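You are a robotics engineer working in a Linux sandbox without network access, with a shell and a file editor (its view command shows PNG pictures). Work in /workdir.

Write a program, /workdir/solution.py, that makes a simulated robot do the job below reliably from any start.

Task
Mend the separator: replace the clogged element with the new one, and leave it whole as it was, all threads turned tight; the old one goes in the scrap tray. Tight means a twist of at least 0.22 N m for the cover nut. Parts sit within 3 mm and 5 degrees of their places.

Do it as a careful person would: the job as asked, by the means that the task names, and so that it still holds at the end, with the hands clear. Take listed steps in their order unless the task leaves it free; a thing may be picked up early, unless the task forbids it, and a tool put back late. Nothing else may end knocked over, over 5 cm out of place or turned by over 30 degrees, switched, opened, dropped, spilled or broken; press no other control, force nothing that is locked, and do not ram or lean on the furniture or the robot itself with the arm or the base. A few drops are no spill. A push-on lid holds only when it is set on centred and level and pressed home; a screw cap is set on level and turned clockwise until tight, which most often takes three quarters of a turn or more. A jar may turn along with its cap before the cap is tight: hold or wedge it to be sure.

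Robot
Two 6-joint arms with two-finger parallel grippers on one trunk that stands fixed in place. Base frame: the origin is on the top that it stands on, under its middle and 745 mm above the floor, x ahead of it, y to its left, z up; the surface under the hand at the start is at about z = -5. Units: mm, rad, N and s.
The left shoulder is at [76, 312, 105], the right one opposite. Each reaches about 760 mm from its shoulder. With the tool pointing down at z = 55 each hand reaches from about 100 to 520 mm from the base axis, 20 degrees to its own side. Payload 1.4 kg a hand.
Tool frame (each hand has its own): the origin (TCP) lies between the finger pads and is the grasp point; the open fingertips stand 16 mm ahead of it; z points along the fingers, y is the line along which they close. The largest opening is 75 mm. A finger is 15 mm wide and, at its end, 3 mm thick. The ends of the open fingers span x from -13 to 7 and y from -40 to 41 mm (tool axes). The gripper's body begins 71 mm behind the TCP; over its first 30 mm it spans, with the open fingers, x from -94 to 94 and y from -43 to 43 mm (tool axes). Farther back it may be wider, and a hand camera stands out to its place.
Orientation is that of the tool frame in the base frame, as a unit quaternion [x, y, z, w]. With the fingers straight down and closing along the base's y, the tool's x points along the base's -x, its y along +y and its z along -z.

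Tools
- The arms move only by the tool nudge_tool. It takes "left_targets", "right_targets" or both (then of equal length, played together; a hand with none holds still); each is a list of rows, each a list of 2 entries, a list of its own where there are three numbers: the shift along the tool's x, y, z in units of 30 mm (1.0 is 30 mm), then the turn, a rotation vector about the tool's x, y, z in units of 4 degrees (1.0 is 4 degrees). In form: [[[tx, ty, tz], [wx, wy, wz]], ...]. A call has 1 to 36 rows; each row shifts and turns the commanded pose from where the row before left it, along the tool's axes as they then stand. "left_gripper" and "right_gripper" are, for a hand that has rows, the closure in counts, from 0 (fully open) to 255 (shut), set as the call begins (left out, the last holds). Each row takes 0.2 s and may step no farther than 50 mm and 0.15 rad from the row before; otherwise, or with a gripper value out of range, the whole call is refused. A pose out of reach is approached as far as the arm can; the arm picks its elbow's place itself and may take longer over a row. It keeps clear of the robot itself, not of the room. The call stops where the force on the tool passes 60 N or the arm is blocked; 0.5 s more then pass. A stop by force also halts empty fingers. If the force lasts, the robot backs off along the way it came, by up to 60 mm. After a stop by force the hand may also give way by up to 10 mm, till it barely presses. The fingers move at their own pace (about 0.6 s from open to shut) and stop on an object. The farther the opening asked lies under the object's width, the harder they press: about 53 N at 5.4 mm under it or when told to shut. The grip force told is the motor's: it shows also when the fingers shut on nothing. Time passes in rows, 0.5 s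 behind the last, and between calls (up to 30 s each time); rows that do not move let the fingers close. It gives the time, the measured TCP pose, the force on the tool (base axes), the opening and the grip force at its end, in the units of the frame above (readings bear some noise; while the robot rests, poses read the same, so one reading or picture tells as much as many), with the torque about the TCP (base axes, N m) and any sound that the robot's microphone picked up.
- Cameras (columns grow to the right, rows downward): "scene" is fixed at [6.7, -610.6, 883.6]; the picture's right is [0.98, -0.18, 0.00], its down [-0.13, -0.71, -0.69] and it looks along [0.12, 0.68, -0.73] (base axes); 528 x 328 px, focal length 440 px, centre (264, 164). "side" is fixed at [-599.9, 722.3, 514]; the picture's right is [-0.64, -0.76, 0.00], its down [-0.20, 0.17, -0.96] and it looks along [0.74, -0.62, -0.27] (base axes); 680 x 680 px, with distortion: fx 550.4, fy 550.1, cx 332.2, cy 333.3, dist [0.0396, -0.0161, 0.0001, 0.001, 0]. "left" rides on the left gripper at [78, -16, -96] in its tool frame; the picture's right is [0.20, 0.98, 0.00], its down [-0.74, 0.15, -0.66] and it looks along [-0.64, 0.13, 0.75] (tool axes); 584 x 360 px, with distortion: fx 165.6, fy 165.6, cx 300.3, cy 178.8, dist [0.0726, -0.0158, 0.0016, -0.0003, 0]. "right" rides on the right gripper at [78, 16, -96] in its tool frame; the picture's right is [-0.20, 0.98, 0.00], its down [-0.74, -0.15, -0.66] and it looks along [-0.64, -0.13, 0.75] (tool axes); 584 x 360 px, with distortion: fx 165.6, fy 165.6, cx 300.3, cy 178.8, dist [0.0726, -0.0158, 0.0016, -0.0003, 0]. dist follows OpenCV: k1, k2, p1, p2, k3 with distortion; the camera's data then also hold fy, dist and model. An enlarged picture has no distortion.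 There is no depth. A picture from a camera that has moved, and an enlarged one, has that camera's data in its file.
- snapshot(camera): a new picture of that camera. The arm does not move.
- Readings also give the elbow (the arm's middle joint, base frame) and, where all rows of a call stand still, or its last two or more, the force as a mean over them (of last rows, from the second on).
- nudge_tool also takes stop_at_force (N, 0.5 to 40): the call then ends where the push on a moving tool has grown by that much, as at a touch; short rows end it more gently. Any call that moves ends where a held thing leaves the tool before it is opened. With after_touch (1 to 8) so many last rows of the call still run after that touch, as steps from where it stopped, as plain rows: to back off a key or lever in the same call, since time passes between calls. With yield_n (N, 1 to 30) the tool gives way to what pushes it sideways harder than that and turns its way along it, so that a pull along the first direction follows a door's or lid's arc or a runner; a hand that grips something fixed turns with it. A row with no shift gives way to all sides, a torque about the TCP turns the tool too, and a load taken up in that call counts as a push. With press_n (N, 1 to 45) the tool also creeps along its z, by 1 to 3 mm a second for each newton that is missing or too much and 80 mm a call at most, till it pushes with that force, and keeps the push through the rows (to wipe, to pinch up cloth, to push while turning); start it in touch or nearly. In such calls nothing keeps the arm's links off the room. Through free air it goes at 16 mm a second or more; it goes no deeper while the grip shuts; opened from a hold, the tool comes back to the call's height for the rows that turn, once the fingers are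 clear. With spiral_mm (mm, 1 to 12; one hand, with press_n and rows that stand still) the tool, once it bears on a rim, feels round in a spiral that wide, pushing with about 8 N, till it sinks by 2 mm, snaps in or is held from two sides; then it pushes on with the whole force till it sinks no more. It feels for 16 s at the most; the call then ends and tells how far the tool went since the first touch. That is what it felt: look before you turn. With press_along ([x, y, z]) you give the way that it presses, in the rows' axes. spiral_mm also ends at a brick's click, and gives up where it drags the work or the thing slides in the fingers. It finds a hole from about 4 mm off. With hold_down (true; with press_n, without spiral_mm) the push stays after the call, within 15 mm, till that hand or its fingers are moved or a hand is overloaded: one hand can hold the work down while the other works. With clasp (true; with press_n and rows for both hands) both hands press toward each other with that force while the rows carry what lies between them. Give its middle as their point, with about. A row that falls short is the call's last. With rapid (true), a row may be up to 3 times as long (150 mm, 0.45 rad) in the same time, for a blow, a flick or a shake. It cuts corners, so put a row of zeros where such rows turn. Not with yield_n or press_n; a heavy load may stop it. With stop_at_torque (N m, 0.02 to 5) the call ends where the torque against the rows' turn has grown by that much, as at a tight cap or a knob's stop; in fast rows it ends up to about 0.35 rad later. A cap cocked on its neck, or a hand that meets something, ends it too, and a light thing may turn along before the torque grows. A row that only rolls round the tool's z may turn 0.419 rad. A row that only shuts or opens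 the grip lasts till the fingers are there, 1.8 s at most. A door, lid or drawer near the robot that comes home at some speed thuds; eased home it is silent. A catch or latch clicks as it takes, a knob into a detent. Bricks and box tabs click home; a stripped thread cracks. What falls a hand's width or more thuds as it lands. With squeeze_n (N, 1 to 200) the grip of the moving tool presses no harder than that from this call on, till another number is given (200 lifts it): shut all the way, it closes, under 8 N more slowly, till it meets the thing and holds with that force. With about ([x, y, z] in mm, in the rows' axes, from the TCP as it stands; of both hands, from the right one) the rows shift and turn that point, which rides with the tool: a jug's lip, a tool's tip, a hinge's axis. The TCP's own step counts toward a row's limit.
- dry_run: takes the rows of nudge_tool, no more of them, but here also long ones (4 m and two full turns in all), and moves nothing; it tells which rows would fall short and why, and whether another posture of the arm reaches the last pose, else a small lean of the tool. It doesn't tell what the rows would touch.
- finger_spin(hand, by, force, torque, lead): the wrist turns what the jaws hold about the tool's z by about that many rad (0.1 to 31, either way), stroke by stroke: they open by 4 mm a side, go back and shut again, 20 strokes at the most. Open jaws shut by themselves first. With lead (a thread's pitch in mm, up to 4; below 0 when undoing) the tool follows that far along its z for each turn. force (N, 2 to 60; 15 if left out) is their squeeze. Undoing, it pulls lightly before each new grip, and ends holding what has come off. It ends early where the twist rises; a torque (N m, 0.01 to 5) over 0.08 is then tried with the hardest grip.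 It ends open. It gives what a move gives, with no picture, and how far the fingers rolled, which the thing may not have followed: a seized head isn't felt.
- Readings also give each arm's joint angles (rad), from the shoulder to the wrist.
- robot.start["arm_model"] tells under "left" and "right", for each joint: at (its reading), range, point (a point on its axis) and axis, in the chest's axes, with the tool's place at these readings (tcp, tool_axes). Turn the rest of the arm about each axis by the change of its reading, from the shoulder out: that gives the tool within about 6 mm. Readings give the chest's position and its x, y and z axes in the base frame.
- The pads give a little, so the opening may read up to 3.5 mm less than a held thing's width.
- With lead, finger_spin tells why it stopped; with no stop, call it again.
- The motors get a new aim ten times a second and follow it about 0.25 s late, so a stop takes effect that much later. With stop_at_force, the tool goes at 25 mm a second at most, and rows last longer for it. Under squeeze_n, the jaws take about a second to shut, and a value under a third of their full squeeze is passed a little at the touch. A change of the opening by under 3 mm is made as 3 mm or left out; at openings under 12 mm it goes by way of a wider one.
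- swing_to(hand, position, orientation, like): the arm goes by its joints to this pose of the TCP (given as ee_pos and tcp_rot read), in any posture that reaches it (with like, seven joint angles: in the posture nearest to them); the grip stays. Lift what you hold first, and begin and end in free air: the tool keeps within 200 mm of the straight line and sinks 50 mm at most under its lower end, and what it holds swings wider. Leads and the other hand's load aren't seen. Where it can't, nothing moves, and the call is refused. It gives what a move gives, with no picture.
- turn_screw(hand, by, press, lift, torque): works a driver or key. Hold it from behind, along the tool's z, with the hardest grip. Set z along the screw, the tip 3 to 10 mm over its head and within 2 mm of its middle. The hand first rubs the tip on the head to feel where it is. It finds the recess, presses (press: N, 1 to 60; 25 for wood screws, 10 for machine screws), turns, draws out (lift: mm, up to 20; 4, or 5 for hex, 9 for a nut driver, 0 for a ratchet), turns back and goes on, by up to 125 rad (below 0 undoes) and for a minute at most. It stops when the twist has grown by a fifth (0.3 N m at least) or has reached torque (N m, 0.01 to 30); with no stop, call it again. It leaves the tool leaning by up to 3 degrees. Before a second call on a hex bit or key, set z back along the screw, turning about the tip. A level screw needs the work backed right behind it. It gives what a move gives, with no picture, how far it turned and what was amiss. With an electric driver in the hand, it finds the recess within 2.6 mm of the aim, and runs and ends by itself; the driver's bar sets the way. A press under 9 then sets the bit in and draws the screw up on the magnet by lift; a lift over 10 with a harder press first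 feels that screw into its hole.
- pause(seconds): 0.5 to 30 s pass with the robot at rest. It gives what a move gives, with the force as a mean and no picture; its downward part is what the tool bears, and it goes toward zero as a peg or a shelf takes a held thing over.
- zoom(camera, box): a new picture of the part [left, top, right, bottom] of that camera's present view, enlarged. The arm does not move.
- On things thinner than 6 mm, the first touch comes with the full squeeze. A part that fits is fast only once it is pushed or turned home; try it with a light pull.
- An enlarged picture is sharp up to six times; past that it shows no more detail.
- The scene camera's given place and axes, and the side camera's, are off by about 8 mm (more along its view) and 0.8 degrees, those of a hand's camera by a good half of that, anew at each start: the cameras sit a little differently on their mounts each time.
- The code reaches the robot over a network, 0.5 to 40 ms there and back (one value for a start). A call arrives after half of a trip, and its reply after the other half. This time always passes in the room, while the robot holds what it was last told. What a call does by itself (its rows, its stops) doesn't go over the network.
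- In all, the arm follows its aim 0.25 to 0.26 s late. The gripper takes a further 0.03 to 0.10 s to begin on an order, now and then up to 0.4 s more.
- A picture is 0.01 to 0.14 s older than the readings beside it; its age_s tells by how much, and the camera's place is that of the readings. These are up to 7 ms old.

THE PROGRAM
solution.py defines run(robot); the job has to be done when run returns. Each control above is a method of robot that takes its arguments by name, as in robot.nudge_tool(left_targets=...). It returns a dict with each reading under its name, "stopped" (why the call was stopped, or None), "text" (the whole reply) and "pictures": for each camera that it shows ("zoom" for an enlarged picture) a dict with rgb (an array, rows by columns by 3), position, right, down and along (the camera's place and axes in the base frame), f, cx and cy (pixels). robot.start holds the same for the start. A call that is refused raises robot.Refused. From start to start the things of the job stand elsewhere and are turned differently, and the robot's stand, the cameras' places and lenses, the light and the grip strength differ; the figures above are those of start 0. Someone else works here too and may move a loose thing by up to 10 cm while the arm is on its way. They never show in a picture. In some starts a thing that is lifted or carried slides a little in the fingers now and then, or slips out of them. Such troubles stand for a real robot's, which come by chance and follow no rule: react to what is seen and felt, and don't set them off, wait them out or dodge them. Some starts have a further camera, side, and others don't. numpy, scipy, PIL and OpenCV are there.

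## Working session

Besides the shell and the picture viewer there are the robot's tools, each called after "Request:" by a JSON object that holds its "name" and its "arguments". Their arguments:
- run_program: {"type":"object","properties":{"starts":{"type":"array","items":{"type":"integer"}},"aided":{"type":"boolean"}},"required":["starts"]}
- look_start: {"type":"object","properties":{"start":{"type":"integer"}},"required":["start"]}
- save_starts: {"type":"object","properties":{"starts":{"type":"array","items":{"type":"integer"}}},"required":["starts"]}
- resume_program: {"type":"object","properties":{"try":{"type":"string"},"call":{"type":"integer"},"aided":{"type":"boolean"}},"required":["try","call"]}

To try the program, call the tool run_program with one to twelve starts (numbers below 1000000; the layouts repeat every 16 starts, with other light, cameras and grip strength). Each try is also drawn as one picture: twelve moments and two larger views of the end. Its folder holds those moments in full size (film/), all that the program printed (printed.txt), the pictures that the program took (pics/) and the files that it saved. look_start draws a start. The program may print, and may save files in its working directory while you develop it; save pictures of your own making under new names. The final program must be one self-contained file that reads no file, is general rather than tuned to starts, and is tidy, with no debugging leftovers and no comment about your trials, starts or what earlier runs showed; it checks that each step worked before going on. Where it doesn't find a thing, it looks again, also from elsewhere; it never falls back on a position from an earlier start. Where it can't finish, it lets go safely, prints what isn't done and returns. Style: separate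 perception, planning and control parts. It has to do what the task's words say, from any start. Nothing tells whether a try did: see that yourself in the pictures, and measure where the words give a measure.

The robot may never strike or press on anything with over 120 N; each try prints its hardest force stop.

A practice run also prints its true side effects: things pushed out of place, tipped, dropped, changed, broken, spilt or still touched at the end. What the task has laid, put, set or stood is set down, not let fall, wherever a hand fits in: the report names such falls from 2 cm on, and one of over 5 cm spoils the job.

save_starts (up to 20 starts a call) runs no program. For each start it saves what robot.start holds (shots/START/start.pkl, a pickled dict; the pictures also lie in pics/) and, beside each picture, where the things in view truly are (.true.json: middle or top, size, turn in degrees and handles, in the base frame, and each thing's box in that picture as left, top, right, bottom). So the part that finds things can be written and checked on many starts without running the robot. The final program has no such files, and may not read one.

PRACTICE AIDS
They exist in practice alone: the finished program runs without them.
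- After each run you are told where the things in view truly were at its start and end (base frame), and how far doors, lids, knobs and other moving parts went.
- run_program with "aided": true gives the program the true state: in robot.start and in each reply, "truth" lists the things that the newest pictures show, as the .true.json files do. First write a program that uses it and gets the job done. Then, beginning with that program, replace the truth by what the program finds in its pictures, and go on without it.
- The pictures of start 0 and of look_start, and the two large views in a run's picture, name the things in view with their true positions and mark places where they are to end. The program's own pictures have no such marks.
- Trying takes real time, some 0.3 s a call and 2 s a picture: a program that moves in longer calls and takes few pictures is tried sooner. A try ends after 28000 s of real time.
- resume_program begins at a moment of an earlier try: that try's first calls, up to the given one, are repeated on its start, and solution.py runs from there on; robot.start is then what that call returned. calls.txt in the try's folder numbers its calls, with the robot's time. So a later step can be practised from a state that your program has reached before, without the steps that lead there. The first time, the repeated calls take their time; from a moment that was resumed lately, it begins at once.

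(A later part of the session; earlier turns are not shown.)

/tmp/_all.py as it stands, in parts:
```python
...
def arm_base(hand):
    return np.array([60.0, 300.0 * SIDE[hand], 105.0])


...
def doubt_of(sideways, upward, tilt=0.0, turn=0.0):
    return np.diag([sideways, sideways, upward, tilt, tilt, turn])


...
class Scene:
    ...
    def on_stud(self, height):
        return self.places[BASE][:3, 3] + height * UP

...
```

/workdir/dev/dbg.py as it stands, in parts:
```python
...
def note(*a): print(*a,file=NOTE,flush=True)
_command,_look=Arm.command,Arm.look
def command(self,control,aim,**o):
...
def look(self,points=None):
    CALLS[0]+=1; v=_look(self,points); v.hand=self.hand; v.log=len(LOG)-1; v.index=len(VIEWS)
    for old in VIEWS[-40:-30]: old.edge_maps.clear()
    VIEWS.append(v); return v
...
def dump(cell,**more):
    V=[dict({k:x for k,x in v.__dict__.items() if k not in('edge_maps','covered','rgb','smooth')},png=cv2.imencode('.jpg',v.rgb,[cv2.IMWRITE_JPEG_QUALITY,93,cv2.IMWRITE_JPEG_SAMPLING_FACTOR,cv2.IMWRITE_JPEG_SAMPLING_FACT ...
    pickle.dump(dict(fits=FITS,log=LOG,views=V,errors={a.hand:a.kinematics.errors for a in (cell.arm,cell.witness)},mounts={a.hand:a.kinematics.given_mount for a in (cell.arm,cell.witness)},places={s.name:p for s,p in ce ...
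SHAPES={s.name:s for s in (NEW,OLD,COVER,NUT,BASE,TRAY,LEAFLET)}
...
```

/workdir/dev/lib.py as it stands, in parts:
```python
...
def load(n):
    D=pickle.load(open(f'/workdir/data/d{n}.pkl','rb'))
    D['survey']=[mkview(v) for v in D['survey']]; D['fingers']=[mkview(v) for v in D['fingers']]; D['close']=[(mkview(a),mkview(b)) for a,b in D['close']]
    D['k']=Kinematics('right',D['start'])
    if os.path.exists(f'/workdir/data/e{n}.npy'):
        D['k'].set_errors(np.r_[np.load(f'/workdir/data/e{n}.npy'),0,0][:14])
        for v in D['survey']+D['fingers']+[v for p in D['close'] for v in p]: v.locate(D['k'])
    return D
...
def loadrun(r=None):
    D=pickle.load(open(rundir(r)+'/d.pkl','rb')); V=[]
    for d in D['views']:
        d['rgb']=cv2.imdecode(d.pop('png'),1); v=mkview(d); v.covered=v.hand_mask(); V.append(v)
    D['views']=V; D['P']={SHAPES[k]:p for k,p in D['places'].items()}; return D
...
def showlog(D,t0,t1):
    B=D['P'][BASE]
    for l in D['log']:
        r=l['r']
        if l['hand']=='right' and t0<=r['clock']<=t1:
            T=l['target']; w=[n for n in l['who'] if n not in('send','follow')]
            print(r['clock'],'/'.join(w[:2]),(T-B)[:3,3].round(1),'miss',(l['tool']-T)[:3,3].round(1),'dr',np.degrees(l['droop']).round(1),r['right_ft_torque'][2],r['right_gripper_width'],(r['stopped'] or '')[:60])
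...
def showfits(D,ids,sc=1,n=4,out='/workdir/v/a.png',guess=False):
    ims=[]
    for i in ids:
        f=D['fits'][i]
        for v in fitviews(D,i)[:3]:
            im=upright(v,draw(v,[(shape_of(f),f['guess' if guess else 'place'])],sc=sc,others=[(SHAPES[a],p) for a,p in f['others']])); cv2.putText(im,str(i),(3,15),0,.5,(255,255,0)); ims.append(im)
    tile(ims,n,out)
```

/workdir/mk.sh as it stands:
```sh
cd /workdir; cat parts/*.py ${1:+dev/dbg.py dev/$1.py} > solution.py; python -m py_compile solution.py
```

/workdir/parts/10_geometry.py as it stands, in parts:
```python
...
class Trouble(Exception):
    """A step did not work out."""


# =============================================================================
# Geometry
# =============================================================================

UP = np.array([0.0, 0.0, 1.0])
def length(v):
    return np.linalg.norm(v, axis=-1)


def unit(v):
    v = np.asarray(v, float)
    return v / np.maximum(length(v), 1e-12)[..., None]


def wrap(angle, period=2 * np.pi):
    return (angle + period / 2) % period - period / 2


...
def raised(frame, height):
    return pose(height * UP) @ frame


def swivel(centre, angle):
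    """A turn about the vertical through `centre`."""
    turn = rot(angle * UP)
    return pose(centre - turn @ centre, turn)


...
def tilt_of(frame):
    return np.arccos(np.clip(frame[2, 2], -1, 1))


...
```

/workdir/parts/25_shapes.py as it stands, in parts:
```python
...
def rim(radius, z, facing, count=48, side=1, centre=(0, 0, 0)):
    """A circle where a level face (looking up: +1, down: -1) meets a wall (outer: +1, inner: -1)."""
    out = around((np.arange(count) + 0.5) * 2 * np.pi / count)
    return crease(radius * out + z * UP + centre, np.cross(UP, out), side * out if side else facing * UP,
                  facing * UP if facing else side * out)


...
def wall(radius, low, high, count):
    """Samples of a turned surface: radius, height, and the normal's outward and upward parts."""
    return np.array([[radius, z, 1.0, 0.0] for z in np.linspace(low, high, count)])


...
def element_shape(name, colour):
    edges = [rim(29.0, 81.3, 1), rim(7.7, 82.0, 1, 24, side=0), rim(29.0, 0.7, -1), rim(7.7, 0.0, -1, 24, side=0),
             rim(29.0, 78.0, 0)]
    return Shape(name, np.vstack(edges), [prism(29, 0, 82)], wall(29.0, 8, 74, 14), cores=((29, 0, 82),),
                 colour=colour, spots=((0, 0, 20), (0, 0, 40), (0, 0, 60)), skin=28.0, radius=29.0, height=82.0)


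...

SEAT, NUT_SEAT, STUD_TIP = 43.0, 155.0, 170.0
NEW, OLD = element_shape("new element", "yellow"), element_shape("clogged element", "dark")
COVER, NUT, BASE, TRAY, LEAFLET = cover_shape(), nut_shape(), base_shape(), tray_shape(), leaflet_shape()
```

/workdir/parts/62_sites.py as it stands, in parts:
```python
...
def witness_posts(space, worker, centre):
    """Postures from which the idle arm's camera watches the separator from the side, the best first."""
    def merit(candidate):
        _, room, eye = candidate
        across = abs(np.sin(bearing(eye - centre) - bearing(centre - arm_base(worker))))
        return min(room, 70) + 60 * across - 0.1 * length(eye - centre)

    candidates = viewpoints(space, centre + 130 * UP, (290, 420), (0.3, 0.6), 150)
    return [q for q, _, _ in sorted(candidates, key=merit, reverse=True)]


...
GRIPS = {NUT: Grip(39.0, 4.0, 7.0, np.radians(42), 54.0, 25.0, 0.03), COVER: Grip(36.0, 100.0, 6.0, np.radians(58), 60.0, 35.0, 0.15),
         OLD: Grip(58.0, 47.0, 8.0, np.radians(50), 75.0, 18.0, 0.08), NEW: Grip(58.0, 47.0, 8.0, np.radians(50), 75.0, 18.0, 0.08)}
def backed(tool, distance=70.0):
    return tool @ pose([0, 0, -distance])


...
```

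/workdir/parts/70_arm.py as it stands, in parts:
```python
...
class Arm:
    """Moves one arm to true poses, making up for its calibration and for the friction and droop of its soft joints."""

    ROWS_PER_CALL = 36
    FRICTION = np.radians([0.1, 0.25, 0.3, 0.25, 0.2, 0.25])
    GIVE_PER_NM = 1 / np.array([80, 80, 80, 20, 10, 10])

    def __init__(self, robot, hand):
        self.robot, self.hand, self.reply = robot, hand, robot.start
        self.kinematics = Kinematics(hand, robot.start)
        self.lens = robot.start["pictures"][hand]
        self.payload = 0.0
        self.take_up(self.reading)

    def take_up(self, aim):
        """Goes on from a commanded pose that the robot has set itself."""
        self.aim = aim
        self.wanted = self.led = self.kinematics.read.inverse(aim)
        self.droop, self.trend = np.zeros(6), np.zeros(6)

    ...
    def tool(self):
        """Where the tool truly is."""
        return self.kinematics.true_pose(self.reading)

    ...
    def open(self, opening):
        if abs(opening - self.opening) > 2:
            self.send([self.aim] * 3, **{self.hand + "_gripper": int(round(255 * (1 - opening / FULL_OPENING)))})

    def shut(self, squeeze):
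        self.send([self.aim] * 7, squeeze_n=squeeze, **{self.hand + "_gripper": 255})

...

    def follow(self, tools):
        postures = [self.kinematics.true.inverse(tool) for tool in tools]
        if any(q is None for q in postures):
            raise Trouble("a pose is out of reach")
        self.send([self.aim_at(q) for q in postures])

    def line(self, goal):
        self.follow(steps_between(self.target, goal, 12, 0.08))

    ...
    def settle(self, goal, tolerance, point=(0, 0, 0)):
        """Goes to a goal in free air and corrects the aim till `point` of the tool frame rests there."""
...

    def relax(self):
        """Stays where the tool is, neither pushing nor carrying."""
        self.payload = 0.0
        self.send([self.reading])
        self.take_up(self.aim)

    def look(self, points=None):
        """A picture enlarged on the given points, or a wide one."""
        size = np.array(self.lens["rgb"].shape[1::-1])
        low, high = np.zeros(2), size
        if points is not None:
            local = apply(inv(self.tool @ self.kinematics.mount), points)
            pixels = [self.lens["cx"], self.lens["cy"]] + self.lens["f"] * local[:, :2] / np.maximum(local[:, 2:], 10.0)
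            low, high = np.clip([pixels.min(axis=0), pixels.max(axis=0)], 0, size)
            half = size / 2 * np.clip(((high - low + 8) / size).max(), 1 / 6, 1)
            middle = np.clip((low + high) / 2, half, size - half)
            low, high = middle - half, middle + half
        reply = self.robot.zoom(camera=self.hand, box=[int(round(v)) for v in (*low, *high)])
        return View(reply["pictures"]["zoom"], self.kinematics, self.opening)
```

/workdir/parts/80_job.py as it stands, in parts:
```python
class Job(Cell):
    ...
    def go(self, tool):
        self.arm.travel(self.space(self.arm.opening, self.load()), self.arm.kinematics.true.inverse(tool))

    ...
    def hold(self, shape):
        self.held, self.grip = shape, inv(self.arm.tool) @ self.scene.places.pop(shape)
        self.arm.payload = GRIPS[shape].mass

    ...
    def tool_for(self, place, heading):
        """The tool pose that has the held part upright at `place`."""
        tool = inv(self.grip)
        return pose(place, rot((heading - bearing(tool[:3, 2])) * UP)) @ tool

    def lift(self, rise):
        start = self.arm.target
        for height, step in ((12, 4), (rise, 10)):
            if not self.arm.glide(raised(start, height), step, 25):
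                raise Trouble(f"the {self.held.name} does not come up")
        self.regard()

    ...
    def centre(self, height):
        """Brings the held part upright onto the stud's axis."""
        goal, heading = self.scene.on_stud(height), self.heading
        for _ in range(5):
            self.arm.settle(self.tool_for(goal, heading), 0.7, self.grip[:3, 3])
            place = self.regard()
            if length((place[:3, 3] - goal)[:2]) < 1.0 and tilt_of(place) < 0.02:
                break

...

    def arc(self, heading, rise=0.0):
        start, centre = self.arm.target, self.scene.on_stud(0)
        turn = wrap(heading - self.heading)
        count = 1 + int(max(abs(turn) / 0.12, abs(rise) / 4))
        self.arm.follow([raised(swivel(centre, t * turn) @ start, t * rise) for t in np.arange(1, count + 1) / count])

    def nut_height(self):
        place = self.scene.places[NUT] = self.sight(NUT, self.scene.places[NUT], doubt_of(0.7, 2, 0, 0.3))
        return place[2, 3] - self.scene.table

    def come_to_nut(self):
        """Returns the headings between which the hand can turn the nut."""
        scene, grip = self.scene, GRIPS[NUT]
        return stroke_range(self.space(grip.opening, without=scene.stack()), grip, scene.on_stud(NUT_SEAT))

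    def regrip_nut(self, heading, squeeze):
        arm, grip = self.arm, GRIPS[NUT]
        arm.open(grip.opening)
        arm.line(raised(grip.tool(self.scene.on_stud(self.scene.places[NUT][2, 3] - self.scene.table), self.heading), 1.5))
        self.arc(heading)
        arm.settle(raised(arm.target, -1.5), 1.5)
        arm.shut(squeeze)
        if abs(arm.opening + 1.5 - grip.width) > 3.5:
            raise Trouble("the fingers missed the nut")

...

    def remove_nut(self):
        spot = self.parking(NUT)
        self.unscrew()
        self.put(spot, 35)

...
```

```bash
cd /workdir && cat > dev/ed.py <<'E'
def sub(p,*pairs):
    p='/workdir/'+p; s=open(p).read()
    for a,b in zip(pairs[::2],pairs[1::2]):
        if isinstance(a,tuple): i=s.index(a[0]); j=s.index(a[1],i+1) if a[1] else len(s); s=s[:i]+b+s[j:]
        else:
            assert a in s,a
            s=s.replace(a,b)
    open(p,'w').write(s)
E
cd dev; python - <<'E'
from ed import sub
sub('parts/25_shapes.py','rim(29.0,','rim(28.7,','wall(29.0,','wall(28.7,')
sub('parts/70_arm.py','[80, 80, 80, 20, 10, 10]','[80, 80, 80, 9, 9, 9]',
('    def relax','    def look'),'''    def relax(self):
        """Stays where the tool is, neither pushing nor carrying."""
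        self.payload, self.led, self.trend = 0.0, self.motors + self.droop, np.zeros(6)
        self.follow([self.tool])

''','''            self.take_up(self.reading)
            raise Trouble(self.reply["stopped"])
''','''            self.take_up(self.reading)
            raise Stopped(self.reply["stopped"])
''','def follow(self, tools):','def follow(self, tools, **options):','for q in postures])\n','for q in postures], **options)\n','[self.aim] * 7','[self.aim] * 5','[self.aim] * 3','[self.aim] * 2')
sub('parts/10_geometry.py','''    """A step did not work out."""
''','''    """A step did not work out."""


class Stopped(Trouble):
    """The robot ended a move early."""
''')
sub('parts/62_sites.py','(290, 420), (0.3, 0.6), 150)','(200, 450), (0.25, 0.9), 200)','- 0.1 * length(eye - centre)','- 0.1 * length(eye - centre) - 60 * unit(eye - target)[2]','centre + 130 * UP','target','''    def merit(candidate):''','''    target = centre + 130 * UP

    def merit(candidate):''')
sub('parts/80_job.py',('    def arc(','    def nut_height'),'''    def arc(self, heading, rise=0.0, rest=0, **options):
        start, centre = self.arm.target, self.scene.on_stud(0)
        turn = wrap(heading - self.heading)
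        count = 1 + int(max(abs(turn) / 0.135, abs(rise) / 4))
        shares = np.minimum(np.arange(1, count + rest + 1) / count, 1)
        self.arm.follow([raised(swivel(centre, t * turn) @ start, t * rise) for t in shares], **options)

''',('    def regrip_nut','    def remove_nut'),'''    def regrip_nut(self, height, heading, squeeze):
        arm, grip = self.arm, GRIPS[NUT]
        arm.open(grip.opening)
        turn = wrap(heading - self.heading)
        arm.follow([grip.tool(self.scene.on_stud(height + 1), heading - t * turn) for t in np.linspace(1, 0, 2 + int(abs(turn) / 0.135))])
        if length((arm.target - arm.tool)[:3, 3]) > 2.2:
            arm.settle(arm.target, 1.5)
        arm.shut(squeeze)
        if abs(arm.opening + 1.5 - grip.width) > 3.5:
            raise Trouble("the fingers missed the nut")

    def unscrew(self):
        arm, scene, grip = self.arm, self.scene, GRIPS[NUT]
        first, last = self.come_to_nut()
        lead = PITCH * (last - first) / (2 * np.pi)
        arm.open(grip.opening)
        self.go(backed(grip.tool(scene.places[NUT][:3, 3], (first + last) / 2)))
        height = self.nut_height()
        arm.line(grip.tool(scene.on_stud(height + 2), self.heading))
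        for stroke in range(90):
            self.regrip_nut(height, first, 50 if height < NUT_SEAT + 2 else grip.squeeze)
            low = arm.tool[2, 3]
            self.arc(last, 6 if height > NUT_SEAT + 6 else lead)
            free = arm.tool[2, 3] - low > 2.5
            height += arm.tool[2, 3] - low if free else lead
            scene.places[NUT][2, 3] = scene.table + height
            if free or stroke % 5 == 1:
                height = self.nut_height()
            if free:
                break
        else:
            raise Trouble("the nut does not come off")
        self.hold(NUT)
        self.lift(STUD_TIP + 22 - height)
        self.arc((first + last) / 2)

    def tighten(self):
        arm, scene = self.arm, self.scene
        first, last = self.come_to_nut()
        lead = PITCH * (last - first) / (2 * np.pi)
        height = scene.places[NUT][2, 3] - scene.table
        for stroke in range(90):
            self.regrip_nut(height, last, 25)
            try:
                self.arc(first, -1, stop_at_torque=0.25)
            except Stopped:
                break
            height -= lead
            scene.places[NUT][2, 3] = scene.table + height
            if stroke % 5 == 3:
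                height = self.nut_height()
        height = self.nut_height()
        for _ in range(2):
            self.regrip_nut(height, last, 35)
            for heading in np.arange(last - 0.06, first, -0.06):
                self.arc(heading, rest=3)
                if arm.twist > 0.5:
                    break
            arm.relax()
        arm.open(GRIPS[NUT].opening)
        arm.line(backed(arm.target))
        self.nut_height()

''','self.tool_for(goal, heading), 0.7,','self.tool_for(goal, heading), 0.9,','< 1.0 and tilt_of(place) < 0.02','< 1.3 and tilt_of(place) < 0.03','doubt_of(0.7, 2, 0, 0.3))','doubt_of(0.7, 2, 0, 0.5))')
sub('parts/25_shapes.py','SEAT, NUT_SEAT, STUD_TIP = 43.0, 155.0, 170.0','SEAT, NUT_SEAT, STUD_TIP, PITCH = 43.0, 155.0, 170.0, 1.5')
sub('dev/dbg.py',('    for old in VIEWS','Arm.command,'),'''    VIEWS.append(dict({k:x for k,x in v.__dict__.items() if k not in('edge_maps','covered','rgb','smooth')},png=cv2.imencode('.jpg',v.rgb,[cv2.IMWRITE_JPEG_QUALITY,93,cv2.IMWRITE_JPEG_SAMPLING_FACTOR,cv2.IMWRITE_JPEG_SAMPLING_FACTOR_444])[1])); return v
''',('    V=[dict','    pickle.dump'),'    V=VIEWS; import resource; note("rss",resource.getrusage(0).ru_maxrss//1024,"cpu",time.process_time())\n')
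E
cd ..; sh mk.sh e8
```

```text
(no output)
```

Request:
{"name": "run_program", "arguments": {"starts": [0,2,11,12,14,15]}}

```text
start 0: the program crashed; ended at 166 s after 58 calls; force stops 0; side effects: none; picture: runs/018_start0/film.png
truly, at the start (base frame, mm): new element middle [28.0, -112.0, 36.0], turned 161.0 degrees; filter cover middle [127.0, 111.0, 94.0], turned -83.0 degrees; cover nut middle [127.0, 111.0, 164.0], turned -174.0 degrees; clogged element middle [127.0, 111.0, 79.0], turned -83.0 degrees; scrap top [187.0, -123.0, -1.0], turned -83.0 degrees; scrap tray middle [187.0, -123.0, 12.0], turned -83.0 degrees; leaflet middle [394.0, 237.0, 127.0], turned -68.0 degrees; click torque wrench handle middle [783.0, -220.0, 290.0], turned to -0.0 degrees (shut 0.0, open 8.0)
truly, at the end (base frame, mm): new element middle [28.0, -112.0, 36.0], turned 161.0 degrees; filter cover middle [127.0, 111.0, 94.0], turned -83.0 degrees; cover nut middle [127.0, 111.0, 164.0], turned -174.0 degrees; clogged element middle [127.0, 111.0, 79.0], turned -83.0 degrees; scrap top [187.0, -123.0, -1.0], turned -83.0 degrees; scrap tray middle [187.0, -123.0, 12.0], turned -83.0 degrees; leaflet middle [394.0, 237.0, 127.0], turned -68.0 degrees
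truly, parts that move: click torque wrench handle turns from 0 (shut) to 8 (open) degrees: -0 at the start, -0 to -0 on the way, -0 at the end; torque wrench head turns from -1 (shut) to 4 (open) degrees: 0 at the start, 0 to 0 on the way, 0 at the end
Traceback (most recent call last):
  File "solution.py", line 1599, in run
    c.raise_arms(); c.survey(); a.travel(c.space(),np.r_[0.6,RAISED[1:]]); c.post_witness()
                                                                           ~~~~~~~~~~~~~~^^
  File "solution.py", line 1302, in post_witness
    self.witness.travel(space, witness_posts(space, self.arm.hand, centre)[0])
                               ~~~~~~~~~~~~~~~~~~~~~~~~~~~~~~~~~~~~~~~~~~~^^^
IndexError: list index out of range

start 2: the program ran to its end; ended at 162 s after 63 calls; force stops 0; side effects: none; picture: runs/018_start2/film.png
truly, at the start (base frame, mm): new element middle [186.0, -398.0, 35.0], turned 110.0 degrees; filter cover middle [236.0, -196.0, 93.0], turned -47.0 degrees; cover nut middle [236.0, -196.0, 162.0], turned 144.0 degrees; clogged element middle [236.0, -196.0, 78.0], turned -47.0 degrees; scrap top [422.0, -350.0, -2.0], turned -47.0 degrees; scrap tray middle [422.0, -350.0, 12.0], turned -47.0 degrees; leaflet middle [335.0, 66.0, 127.0], turned -39.0 degrees; steel spacer bar middle [800.0, 430.0, 160.0], turned 133.0 degrees
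truly, at the end (base frame, mm): new element middle [186.0, -398.0, 35.0], turned 110.0 degrees; filter cover middle [236.0, -196.0, 93.0], turned -47.0 degrees; cover nut middle [236.0, -196.0, 162.0], turned 144.0 degrees; clogged element middle [236.0, -196.0, 78.0], turned -47.0 degrees; scrap top [422.0, -350.0, -2.0], turned -47.0 degrees; leaflet middle [335.0, 66.0, 127.0], turned -39.0 degrees; scrap tray middle [422.0, -350.0, 12.0], turned -47.0 degrees
truly, parts that move: torque wrench head turns from -1 (shut) to 4 (open) degrees: 0 at the start, 0 to 0 on the way, 0 at the end
trouble no way to handle the new element there

start 11: the program ran to its end; ended at 169 s after 62 calls; force stops 0; side effects: none; picture: runs/018_start11/film.png
truly, at the start (base frame, mm): new element middle [239.0, -359.0, 32.0], turned 144.0 degrees; filter cover middle [204.0, -165.0, 90.0], turned -50.0 degrees; cover nut middle [204.0, -165.0, 158.0], turned -50.0 degrees; clogged element middle [204.0, -165.0, 75.0], turned -50.0 degrees; scrap top [381.0, -330.0, -5.0], turned -50.0 degrees; scrap tray middle [381.0, -330.0, 9.0], turned -50.0 degrees; leaflet middle [380.0, 2.0, 124.0], turned -54.0 degrees
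truly, at the end (base frame, mm): new element middle [239.0, -359.0, 32.0], turned 144.0 degrees; filter cover middle [204.0, -165.0, 90.0], turned -50.0 degrees; cover nut middle [204.0, -165.0, 158.0], turned -50.0 degrees; clogged element middle [204.0, -165.0, 75.0], turned -50.0 degrees; scrap top [381.0, -330.0, -5.0], turned -50.0 degrees; leaflet middle [380.0, 2.0, 124.0], turned -54.0 degrees; scrap tray middle [381.0, -330.0, 9.0], turned -50.0 degrees
truly, parts that move: torque wrench head turns from -1 (shut) to 4 (open) degrees: 0 at the start, 0 to 0 on the way, 0 at the end
trouble no way to handle the filter cover there

start 12: the program ran to its end; ended at 483 s after 281 calls; force stops 0; side effects: ff element is still touched; picture: runs/018_start12/film.png
truly, at the start (base frame, mm): new element middle [-1.0, -112.0, 37.0], turned 100.0 degrees; filter cover middle [196.0, 76.0, 95.0], turned -98.0 degrees; cover nut middle [196.0, 76.0, 166.0], turned -120.0 degrees; clogged element middle [196.0, 76.0, 80.0], turned -98.0 degrees; scrap top [194.0, -166.0, 0.0], turned -98.0 degrees; leaflet middle [468.0, 61.0, 128.0], turned -107.0 degrees; scrap tray middle [194.0, -166.0, 13.0], turned -98.0 degrees; click torque wrench handle middle [746.0, -413.0, 291.0], turned to -0.0 degrees (shut 0.0, open 8.0); torque wrench head middle [779.0, -168.0, 291.0], turned to 0.0 degrees (shut -1.0, open 4.0)
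truly, at the end (base frame, mm): new element middle [189.0, 88.0, 246.0], turned 29.0 degrees; filter cover middle [317.0, 204.0, 52.0], turned -73.0 degrees; cover nut middle [363.0, -218.0, 8.0], turned -45.0 degrees; clogged element middle [192.0, -167.0, 41.0], turned -146.0 degrees; scrap top [194.0, -166.0, 0.0], turned -98.0 degrees; leaflet middle [468.0, 61.0, 128.0], turned -107.0 degrees; scrap tray middle [194.0, -166.0, 13.0], turned -98.0 degrees
truly, parts that move: click torque wrench handle turns from 0 (shut) to 8 (open) degrees: -0 at the start, -0 to -0 on the way, -0 at the end; torque wrench head turns from -1 (shut) to 4 (open) degrees: 0 at the start, 0 to 0 on the way, 0 at the end
trouble the new element catches on the stud

start 14: the program crashed; ended at 177 s after 58 calls; force stops 0; side effects: none; picture: runs/018_start14/film.png
truly, at the start (base frame, mm): new element middle [94.0, -60.0, 35.0], turned -64.0 degrees; filter cover middle [189.0, 184.0, 93.0], turned -88.0 degrees; cover nut middle [189.0, 184.0, 162.0], turned 2.0 degrees; clogged element middle [189.0, 184.0, 78.0], turned -88.0 degrees; scrap top [227.0, -55.0, -2.0], turned -88.0 degrees; leaflet middle [428.0, 388.0, 127.0], turned -76.0 degrees; scrap tray middle [227.0, -55.0, 12.0], turned -88.0 degrees
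truly, at the end (base frame, mm): new element middle [94.0, -60.0, 35.0], turned -64.0 degrees; filter cover middle [189.0, 184.0, 93.0], turned -88.0 degrees; cover nut middle [189.0, 184.0, 162.0], turned 2.0 degrees; clogged element middle [189.0, 184.0, 78.0], turned -88.0 degrees; scrap top [227.0, -55.0, -2.0], turned -88.0 degrees; scrap tray middle [227.0, -55.0, 12.0], turned -88.0 degrees; leaflet middle [428.0, 388.0, 127.0], turned -76.0 degrees
truly, parts that move: click torque wrench handle turns from 0 (shut) to 8 (open) degrees: -0 at the start, -0 to -0 on the way, -0 at the end; torque wrench head turns from -1 (shut) to 4 (open) degrees: 0 at the start, 0 to 0 on the way, 0 at the end
Traceback (most recent call last):
  File "solution.py", line 1599, in run
    c.raise_arms(); c.survey(); a.travel(c.space(),np.r_[0.6,RAISED[1:]]); c.post_witness()
                                                                           ~~~~~~~~~~~~~~^^
  File "solution.py", line 1302, in post_witness
    self.witness.travel(space, witness_posts(space, self.arm.hand, centre)[0])
                               ~~~~~~~~~~~~~~~~~~~~~~~~~~~~~~~~~~~~~~~~~~~^^^
IndexError: list index out of range

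start 15: the program ran to its end; ended at 172 s after 62 calls; force stops 0; side effects: none; picture: runs/018_start15/film.png
truly, at the start (base frame, mm): new element middle [65.0, -135.0, 32.0], turned 126.0 degrees; filter cover middle [180.0, -66.0, 90.0], turned -89.0 degrees; cover nut middle [180.0, -66.0, 158.0], turned -89.0 degrees; clogged element middle [180.0, -66.0, 75.0], turned -89.0 degrees; scrap top [214.0, -306.0, -5.0], turned -89.0 degrees; scrap tray middle [214.0, -306.0, 8.0], turned -89.0 degrees; leaflet middle [383.0, 168.0, 123.0], turned -92.0 degrees; torque wrench head middle [793.0, -219.0, 286.0], turned to 0.0 degrees (shut -1.0, open 4.0)
truly, at the end (base frame, mm): new element middle [65.0, -135.0, 32.0], turned 126.0 degrees; filter cover middle [180.0, -66.0, 90.0], turned -89.0 degrees; cover nut middle [180.0, -66.0, 158.0], turned -89.0 degrees; clogged element middle [180.0, -66.0, 75.0], turned -89.0 degrees; scrap top [214.0, -306.0, -5.0], turned -89.0 degrees; leaflet middle [383.0, 168.0, 123.0], turned -92.0 degrees; scrap tray middle [214.0, -306.0, 8.0], turned -89.0 degrees
truly, parts that move: torque wrench head turns from -1 (shut) to 4 (open) degrees: 0 at the start, 0 to 0 on the way, 0 at the end
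trouble no way to handle the clogged element there
```

```bash
cd /workdir; ls -l --time-style=+%T runs/018*/solution.py runs/018*/d.pkl | cut -c24-; tail -qn1 runs/018*/note.txt; grep -v '^[0-9]* separat' runs/018_start12/note.txt | cut -c1-150 | tail -42; cd dev; python -c "
from lib import *
D=loadrun('018_start12'); showlog(D,462,490); n=len(D['fits']); showfits(D,[n-4,n-3,n-2,n-1],n=3)"
```

```text
t 3095355 04:19:52 runs/018_start0/d.pkl
t   79049 04:16:10 runs/018_start0/solution.py
t 3804089 04:19:53 runs/018_start11/d.pkl
t   79049 04:16:09 runs/018_start11/solution.py
t 8400704 04:24:02 runs/018_start12/d.pkl
t   79049 04:16:10 runs/018_start12/solution.py
t 3440189 04:19:57 runs/018_start14/d.pkl
t   79049 04:16:11 runs/018_start14/solution.py
t 2918535 04:20:02 runs/018_start15/d.pkl
t   79049 04:16:21 runs/018_start15/solution.py
t 3319707 04:20:00 runs/018_start2/d.pkl
t   79049 04:16:20 runs/018_start2/solution.py
rss 467 cpu 56.619933318
rss 452 cpu 55.229339402
rss 464 cpu 69.934158494
rss 462 cpu 54.07572707
rss 472 cpu 56.253593958
rss 483 cpu 56.959248546
11 cover n rrr [  0.    0.  158.4] [0. 0.] d [0.  0.  2.4] s0.50 75.0 149.3
19 new ele rrr [-198.6 -186.5    0. ] [0. 0.] d [-0.2 -0.7  0. ] s0.51 75.0 149.3
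20 scrap t rrr [  -3.2 -242.9    0. ] [0. 0.] d [ 1.2 -0.5  0. ] s0.69 75.0 149.3
21 leaflet rrr [274.9 -17.8   0. ] [0. 0.] d [-8.9 -0.2  0. ] s0.46 75.0 149.3
STATE remove_nut call 59 172.6
26 cover n rl [ -0.1   0.  158.9] [ 0. -0.] d [-0.1  0.   0.5] s0.62 54.0 178.5
29 cover n rl [ -0.1   0.2 160.1] [ 0. -0.] d [-0.   0.2  0.1] s0.50 38.0 202.4
32 cover n rl [ -0.2   0.2 162.9] [ 0. -0.] d [-0. -0.  0.] s0.53 37.8 266.7
35 cover n rl [ -2.2   1.2 170.7] [ 0. -0.] d [-2.1  1.  -0.2] s0.44 38.0 329.9
38 cover n rl [ -0.3  -1.5 193.5] [-0.5  0.5] d [ 0.5 -0.7 -0.2] s0.48 38.0 334.5
39 cover n r [ 157.3 -297.9   33.9] [0.1 0.2] d [-0.5 -2.4 -0.7] s0.60 38.0 344.4
40 cover n r [ 164.3 -295.2    2.2] [0. 0.] d [ 0.7  0.2 -0. ] s0.60 54.0 354.8
STATE remove_cover call 148 354.8
43 filter  rl [ 0.   0.1 42.9] [ 0. -0.] d [ 0.   0.1 -0.1] s0.51 59.9 362.2
46 filter  rl [-0.   0.1 42.3] [ 0. -0.] d [-0.1  0.  -0.6] s0.51 59.9 365.1
49 filter  rl [  0.1  -1.4 190.8] [-0.6 -1.9] d [-0.1  0.9  0.6] s0.37 34.7 382.1
50 filter  r [118.3 122.3  40. ] [-0.5  3. ] d [ 0.7 -3.4 -0.9] s0.41 34.7 388.0
51 filter  r [122.2 126.8  -2.7] [0. 0.] d [1.7 0.2 0.2] s0.43 59.7 400.0
STATE remove_old call 197 400.0
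54 clogged rl [ 0.  -0.1 42.6] [ 0. -0.] d [ 0.  -0.1 -0.4] s0.59 74.8 406.6
57 clogged rl [-0.1  0.1 42.8] [ 0. -0.] d [-0.1  0.2  0.2] s0.55 74.8 409.4
60 clogged rl [ -0.3  -0.5 195.5] [0.  0.6] d [-1.5 -1.2  1.3] s0.37 57.5 429.5
61 clogged r [  -0.7 -241.7   61.3] [-0.8 -0.5] d [ 1.3 -0.8 -1.5] s0.54 57.5 435.4
62 clogged r [  -5.8 -243.4    3.5] [0. 0.] d [-2.1  0.9 -1.9] s0.69 74.5 447.4
STATE fit_new call 250 447.4
63 new ele r [-197.6 -185.9   -0.2] [0. 0.] d [ 1.   0.6 -0.2] s0.69 74.5 455.5
64 new ele r [-198.9 -186.1   -0.1] [0. 0.] d [-1.4 -0.3  0.1] s0.58 74.5 458.6
65 new ele r [-197.  -182.1   34.6] [-0.4 -0.6] d [0.7 0.3 0.6] s0.53 57.5 473.1
68 new ele rl [-17.1  19.9 212.8] [ 0.9 -6.2] d [-0.6  0.5  1.1] s0.37 57.5 481.7
Traceback (most recent call last):
  File "solution.py", line 1601, in run
    save_state(c,step.__name__); step()
                                 ~~~~^^
  File "solution.py", line 1544, in fit_new
    self.mount([STUD_TIP], SEAT)
    ~~~~~~~~~~^^^^^^^^^^^^^^^^^^
  File "solution.py", line 1433, in mount
    raise Trouble(f"the {shape.name} catches on the stud")
<run_path>.Trouble: the new element catches on the stud

STATE end call 281 483.1
rss 464 cpu 69.934158494
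462.0 settle/take [-199.1 -186.    62.5] miss [ 3.8 -1.   3.8] dr [ 3.3 -1.1  3.1 -4.8  1.8  3.9] 0.0 74.5 
462.7 settle/take [-199.1 -186.    62.5] miss [ 3.8 -1.   3.8] dr [ 4.1 -1.3  3.7 -5.7  2.2  4.9] -0.05 74.5 
463.4 settle/take [-199.1 -186.    62.5] miss [ 3.8 -1.   3.8] dr [ 4.8 -1.4  4.4 -5.7  2.6  5.7] -0.02 74.5 
464.2 settle/take [-199.1 -186.    62.5] miss [ 3.8 -1.   3.8] dr [ 5.6 -1.5  5.  -5.7  3.   5.7] 0.0 74.5 
464.9 settle/take [-199.1 -186.    62.5] miss [ 3.8 -1.   3.8] dr [ 5.7 -1.7  5.6 -5.7  3.3  5.7] 0.04 74.5 
468.0 shut/take [-199.1 -186.    62.5] miss [ 3.6 -2.   3.9] dr [ 5.7 -1.7  5.6 -5.7  3.3  5.7] 0.02 57.5 
468.8 glide/lift [-199.2 -186.    65.5] miss [ 3.2 -1.6  2. ] dr [ 5.7 -1.6  5.7 -5.7  3.8  5.7] 0.06 57.5 
469.5 glide/lift [-199.2 -186.    68.5] miss [ 4.  -1.1  2.6] dr [ 5.7 -1.7  5.7 -5.7  4.1  5.7] 0.05 57.5 
470.2 glide/lift [-199.2 -186.    71.5] miss [ 5.1 -0.8  2.2] dr [ 5.7 -1.8  5.7 -5.7  4.2  5.7] 0.09 57.5 
470.9 glide/lift [-199.2 -186.    74.5] miss [ 4.6 -0.8  2.2] dr [ 5.7 -1.7  5.7 -5.7  4.2  5.7] 0.14 57.5 
471.7 glide/lift [-199.2 -186.1   82.1] miss [4.5 0.1 2.9] dr [ 5.7 -1.7  5.7 -5.7  4.1  5.7] 0.0 57.5 
472.4 glide/lift [-199.2 -186.1   89.8] miss [ 4.3 -0.   3.3] dr [ 5.7 -1.8  5.7 -5.7  3.9  5.7] -0.02 57.5 
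473.1 glide/lift [-199.2 -186.    97.5] miss [4.2 1.1 3. ] dr [ 5.7 -1.8  5.7 -5.7  4.   5.7] 0.0 57.5 
476.0 sweep/travel [-262.1 -198.2  160.5] miss [ 5.3 -1.   2.8] dr [ 5.7 -1.8  5.7 -5.7  4.   5.7] -0.09 57.5 
477.7 sweep/travel [-216.1 -222.4  271.6] miss [7.5 7.1 9. ] dr [ 5.7 -1.8  5.7 -5.7  4.   5.7] -0.02 57.5 
481.7 sweep/travel [ -1.2  -3.  258. ] miss [-14.8  15.1  19.3] dr [ 5.7 -1.8  5.7 -5.7  4.   5.7] 0.0 57.5 
483.1 glide/mount [ -0.8  -2.3 252.7] miss [-5.5 11.1 21.4] dr [ 4.4 -2.2  5.7 -5.4  3.5  3.6] -0.09 57.5 
```

View /workdir/v/a.png

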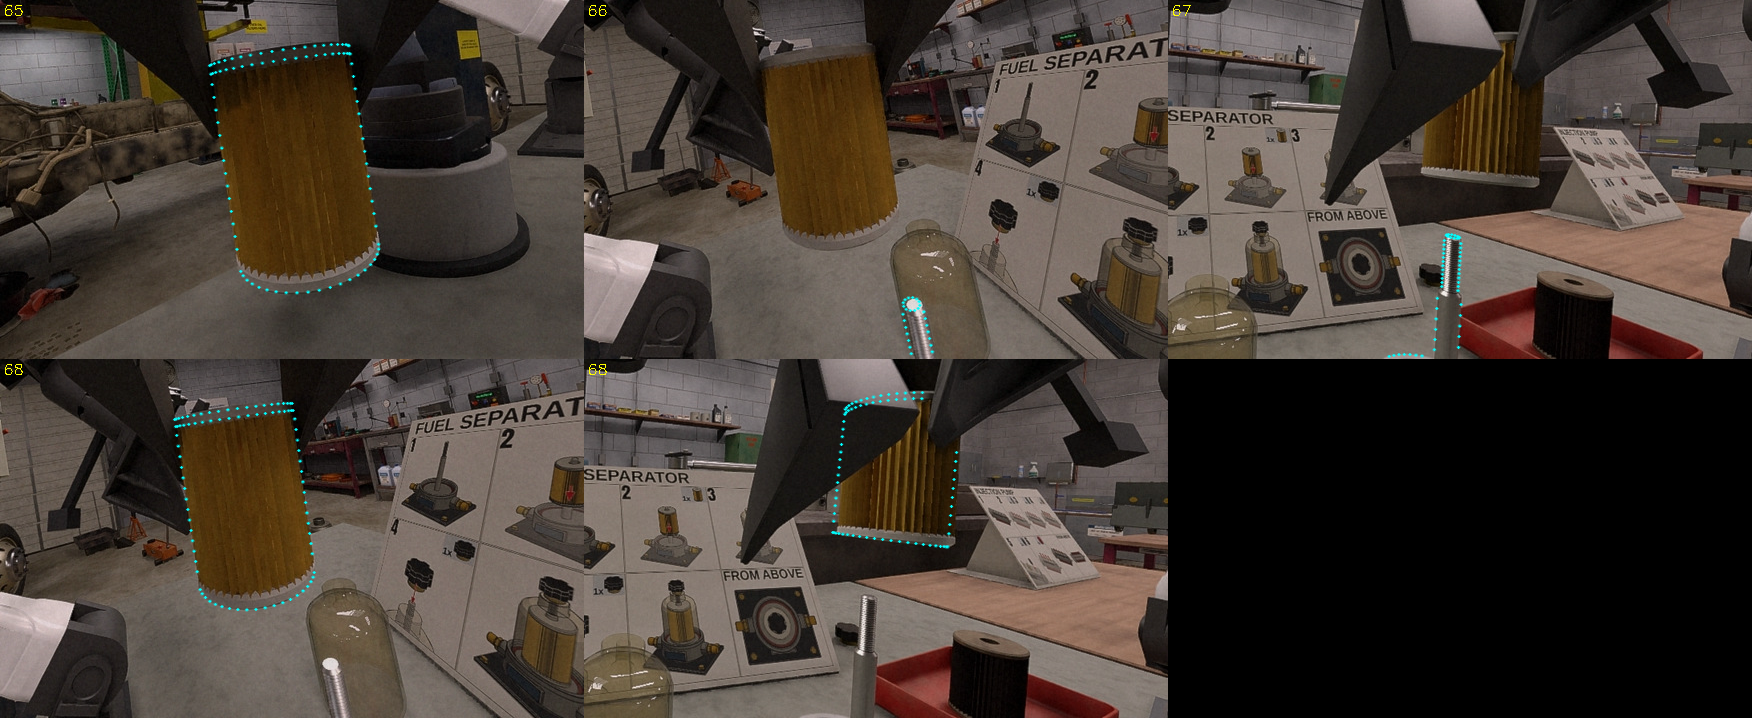

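```bash
cd /workdir/dev; python -c "
from lib import *
D=loadrun('018_start12'); showlog(D,447,462)
for l in D['log']:
    if 459<l['r']['clock']<461.5: print(l['r']['text'][-520:],{k for k in l['r'] if 'left' not in k})
import collections
for n in range(16):
    T={t['name']:t for f in glob.glob(f'../shots/{n}/pics/*.true.json') for t in json.load(open(f))['things']}
    print(n,[(k[:5],T[k]['centre'][:2],[int(length((np.array(T[k]['centre'])-arm_base(h))[:2])) for h in ('right','left')]) for k in ('filter cover','new element','scrap tray','leaflet') if k in T])
"
```

```text
447.4 line/let_go [ -52.1 -262.3  113. ] miss [1.1 0.2 3.5] dr [ 0.3 -0.9  0.4  0.6  0.4  0.2] 0.08 74.5 
451.5 sweep/travel [-134.4 -214.8  216.7] miss [1.1 3.7 7.6] dr [0. 0. 0. 0. 0. 0.] -0.13 74.5 
454.1 sweep/travel [-141.9 -200.2  189.7] miss [2.6 4.7 6.6] dr [0. 0. 0. 0. 0. 0.] -0.12 74.5 
455.5 sweep/travel [-156.4 -219.2  107.6] miss [2.5 2.3 7.4] dr [0. 0. 0. 0. 0. 0.] -0.02 74.5 
457.2 line/settle [-188.7 -192.8   72.1] miss [2.7 2.6 6.1] dr [0. 0. 0. 0. 0. 0.] 0.11 74.5 
457.9 settle/take [-188.7 -192.8   72.1] miss [0.4 0.7 2.8] dr [ 0.7 -0.6  0.9 -0.8  0.5  0.8] 0.07 74.5 
458.6 settle/take [-188.7 -192.8   72.1] miss [-0.1  1.1  1.9] dr [ 0.9 -0.7  1.2 -1.1  0.7  1.1] 0.11 74.5 
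459.8 line/settle [-199.1 -186.    62.5] miss [ 4.  -0.9  3.8] dr [ 0.9 -0.7  1.2 -1.1  0.7  1.1] -0.15 74.5 
460.5 settle/take [-199.1 -186.    62.5] miss [ 3.8 -1.   3.8] dr [ 1.7 -0.9  1.9 -2.4  1.1  2. ] -0.03 74.5 
461.2 settle/take [-199.1 -186.    62.5] miss [ 3.8 -1.   3.8] dr [ 2.5 -1.   2.5 -3.6  1.5  3. ] -0.04 74.5 
462.0 settle/take [-199.1 -186.    62.5] miss [ 3.8 -1.   3.8] dr [ 3.3 -1.1  3.1 -4.8  1.8  3.9] 0.0 74.5 
t_force: [-3.4, -0.1, -0.2]
right_ft_torque: [0.04, -0.1, -0.15]
right_gripper_width: 74.5
right_grasp_force: 0.1
right_joint angles: [1.466, -0.754, 0.0, 2.683, 0.597, 0.834, -0.824]
right_elbow: [43.0, -460.0, 298.0]
right hand out of reach, approached as far as the arm can: row 2 (row 2: the arm would meet the robot's body; short by 5.0 mm and 0.0 rad)
right joints allow a turn about the tool's z of: [0.0, -1.222]
chest position: [-0.0, -0.1, 104.9]
chest axes: [[1.0, 0.0, 0.0], [0.0, 1.0, 0.0], [0.0, 0.0, 1.0]] {'right_tcp_rot', 'chest position', 'right_ee_pos', 'right_wrist_force', 'right_ft_torque', 'right_joint angles', 'right_elbow', 'chest axes', 'text', 'right hand out of reach, approached as far as the arm can', 'right_gripper_width', 'right_grasp_force', 'clock', 'stopped', "right joints allow a turn about the tool's z of"}
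175, -0.546]
left_elbow: [-131.0, 307.1, 264.0]
right_ee_pos: [-7.5, -99.9, 71.8]
right_tcp_rot: [0.855, -0.267, -0.414, -0.16]
right_wrist_force: [-0.6, -0.5, 0.3]
right_ft_torque: [-0.02, -0.03, -0.03]
right_gripper_width: 74.5
right_grasp_force: 0.0
right_joint angles: [1.468, -0.754, 0.0, 2.683, 0.597, 0.836, -0.824]
right_elbow: [42.9, -460.0, 297.0]
right joints allow a turn about the tool's z of: [0.0, -1.222]
chest position: [-0.0, -0.1, 104.9]
chest axes: [[1.0, 0.0, 0.0], [0.0, 1.0, 0.0], [0.0, 0.0, 1.0]] {'right_tcp_rot', 'chest position', 'right_ee_pos', 'right_wrist_force', 'right_ft_torque', 'right_joint angles', 'right_elbow', 'chest axes', 'text', 'right_gripper_width', 'right_grasp_force', 'clock', 'stopped', "right joints allow a turn about the tool's z of"}
 1.175, -0.546]
left_elbow: [-131.0, 307.1, 264.0]
right_ee_pos: [-7.5, -99.9, 71.8]
right_tcp_rot: [0.855, -0.267, -0.414, -0.16]
right_wrist_force: [-0.4, -0.8, 0.7]
right_ft_torque: [0.02, 0.0, -0.04]
right_gripper_width: 74.5
right_grasp_force: 0.0
right_joint angles: [1.468, -0.754, 0.0, 2.683, 0.597, 0.836, -0.824]
right_elbow: [42.9, -460.0, 297.0]
right joints allow a turn about the tool's z of: [0.0, -1.222]
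chest position: [-0.0, -0.1, 104.9]
chest axes: [[1.0, 0.0, 0.0], [0.0, 1.0, 0.0], [0.0, 0.0, 1.0]] {'right_tcp_rot', 'chest position', 'right_ee_pos', 'right_wrist_force', 'right_ft_torque', 'right_joint angles', 'right_elbow', 'chest axes', 'text', 'right_gripper_width', 'right_grasp_force', 'clock', 'stopped', "right joints allow a turn about the tool's z of"}
0 [('filte', [127.0, 111.0], [416, 200]), ('new e', [28.0, -112.0], [190, 413]), ('scrap', [187.0, -123.0], [217, 441]), ('leafl', [394.0, 237.0], [632, 339])]
1 [('filte', [181.0, 64.0], [383, 265]), ('new e', [37.0, -106.0], [195, 406]), ('scrap', [212.0, -176.0], [196, 499]), ('leafl', [456.0, 87.0], [553, 449])]
2 [('filte', [236.0, -196.0], [204, 526]), ('new e', [186.0, -398.0], [159, 709]), ('scrap', [422.0, -350.0], [365, 744]), ('leafl', [335.0, 66.0], [457, 361])]
3 [('filte', [191.0, 119.0], [439, 223]), ('new e', [51.0, -136.0], [164, 436]), ('scrap', [204.0, -122.0], [228, 445]), ('leafl', [433.0, 275.0], [685, 373])]
4 [('filte', [182.0, 98.0], [416, 235]), ('new e', [63.0, -80.0], [220, 380]), ('scrap', [193.0, -143.0], [205, 462]), ('leafl', [489.0, 79.0], [572, 482])]
5 [('filte', [178.0, 53.0], [372, 273]), ('new e', [63.0, -151.0], [149, 451]), ('scrap', [223.0, -185.0], [199, 511]), ('leafl', [391.0, 144.0], [553, 365])]
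6 [('filte', [142.0, 41.0], [350, 271]), ('new e', [63.0, -140.0], [160, 440]), ('scrap', [217.0, -189.0], [192, 513]), ('leafl', [388.0, 128.0], [539, 370])]
7 [('filte', [198.0, 85.0], [408, 255]), ('new e', [49.0, -132.0], [168, 432]), ('scrap', [206.0, -156.0], [205, 478]), ('leafl', [434.0, 96.0], [544, 426])]
8 [('filte', [178.0, -41.0], [284, 360]), ('new e', [46.0, -148.0], [152, 448]), ('scrap', [255.0, -270.0], [197, 602]), ('leafl', [452.0, 132.0], [583, 426])]
9 [('filte', [180.0, 40.0], [360, 286]), ('new e', [57.0, -117.0], [183, 417]), ('scrap', [248.0, -192.0], [216, 526]), ('leafl', [446.0, 131.0], [578, 421])]
10 [('filte', [145.0, 131.0], [439, 189]), ('new e', [68.0, -134.0], [166, 434]), ('scrap', [210.0, -103.0], [247, 430]), ('leafl', [367.0, 373.0], [739, 315])]
11 [('filte', [204.0, -165.0], [197, 486]), ('new e', [239.0, -359.0], [188, 682]), ('scrap', [381.0, -330.0], [322, 707]), ('leafl', [380.0, 2.0], [440, 437])]
12 [('filte', [196.0, 76.0], [399, 262]), ('new e', [-1.0, -112.0], [197, 416]), ('scrap', [194.0, -166.0], [189, 484]), ('leafl', [468.0, 61.0], [544, 472])]
13 [('filte', [166.0, -26.0], [293, 342]), ('new e', [25.0, -95.0], [207, 396]), ('scrap', [231.0, -258.0], [176, 583]), ('leafl', [428.0, 103.0], [545, 417])]
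14 [('filte', [189.0, 184.0], [500, 173]), ('new e', [94.0, -60.0], [242, 361]), ('scrap', [227.0, -55.0], [296, 392]), ('leafl', [428.0, 388.0], [780, 378])]
15 [('filte', [180.0, -66.0], [262, 385]), ('new e', [65.0, -135.0], [165, 435]), ('scrap', [214.0, -306.0], [154, 625]), ('leafl', [383.0, 168.0], [568, 348])]
```

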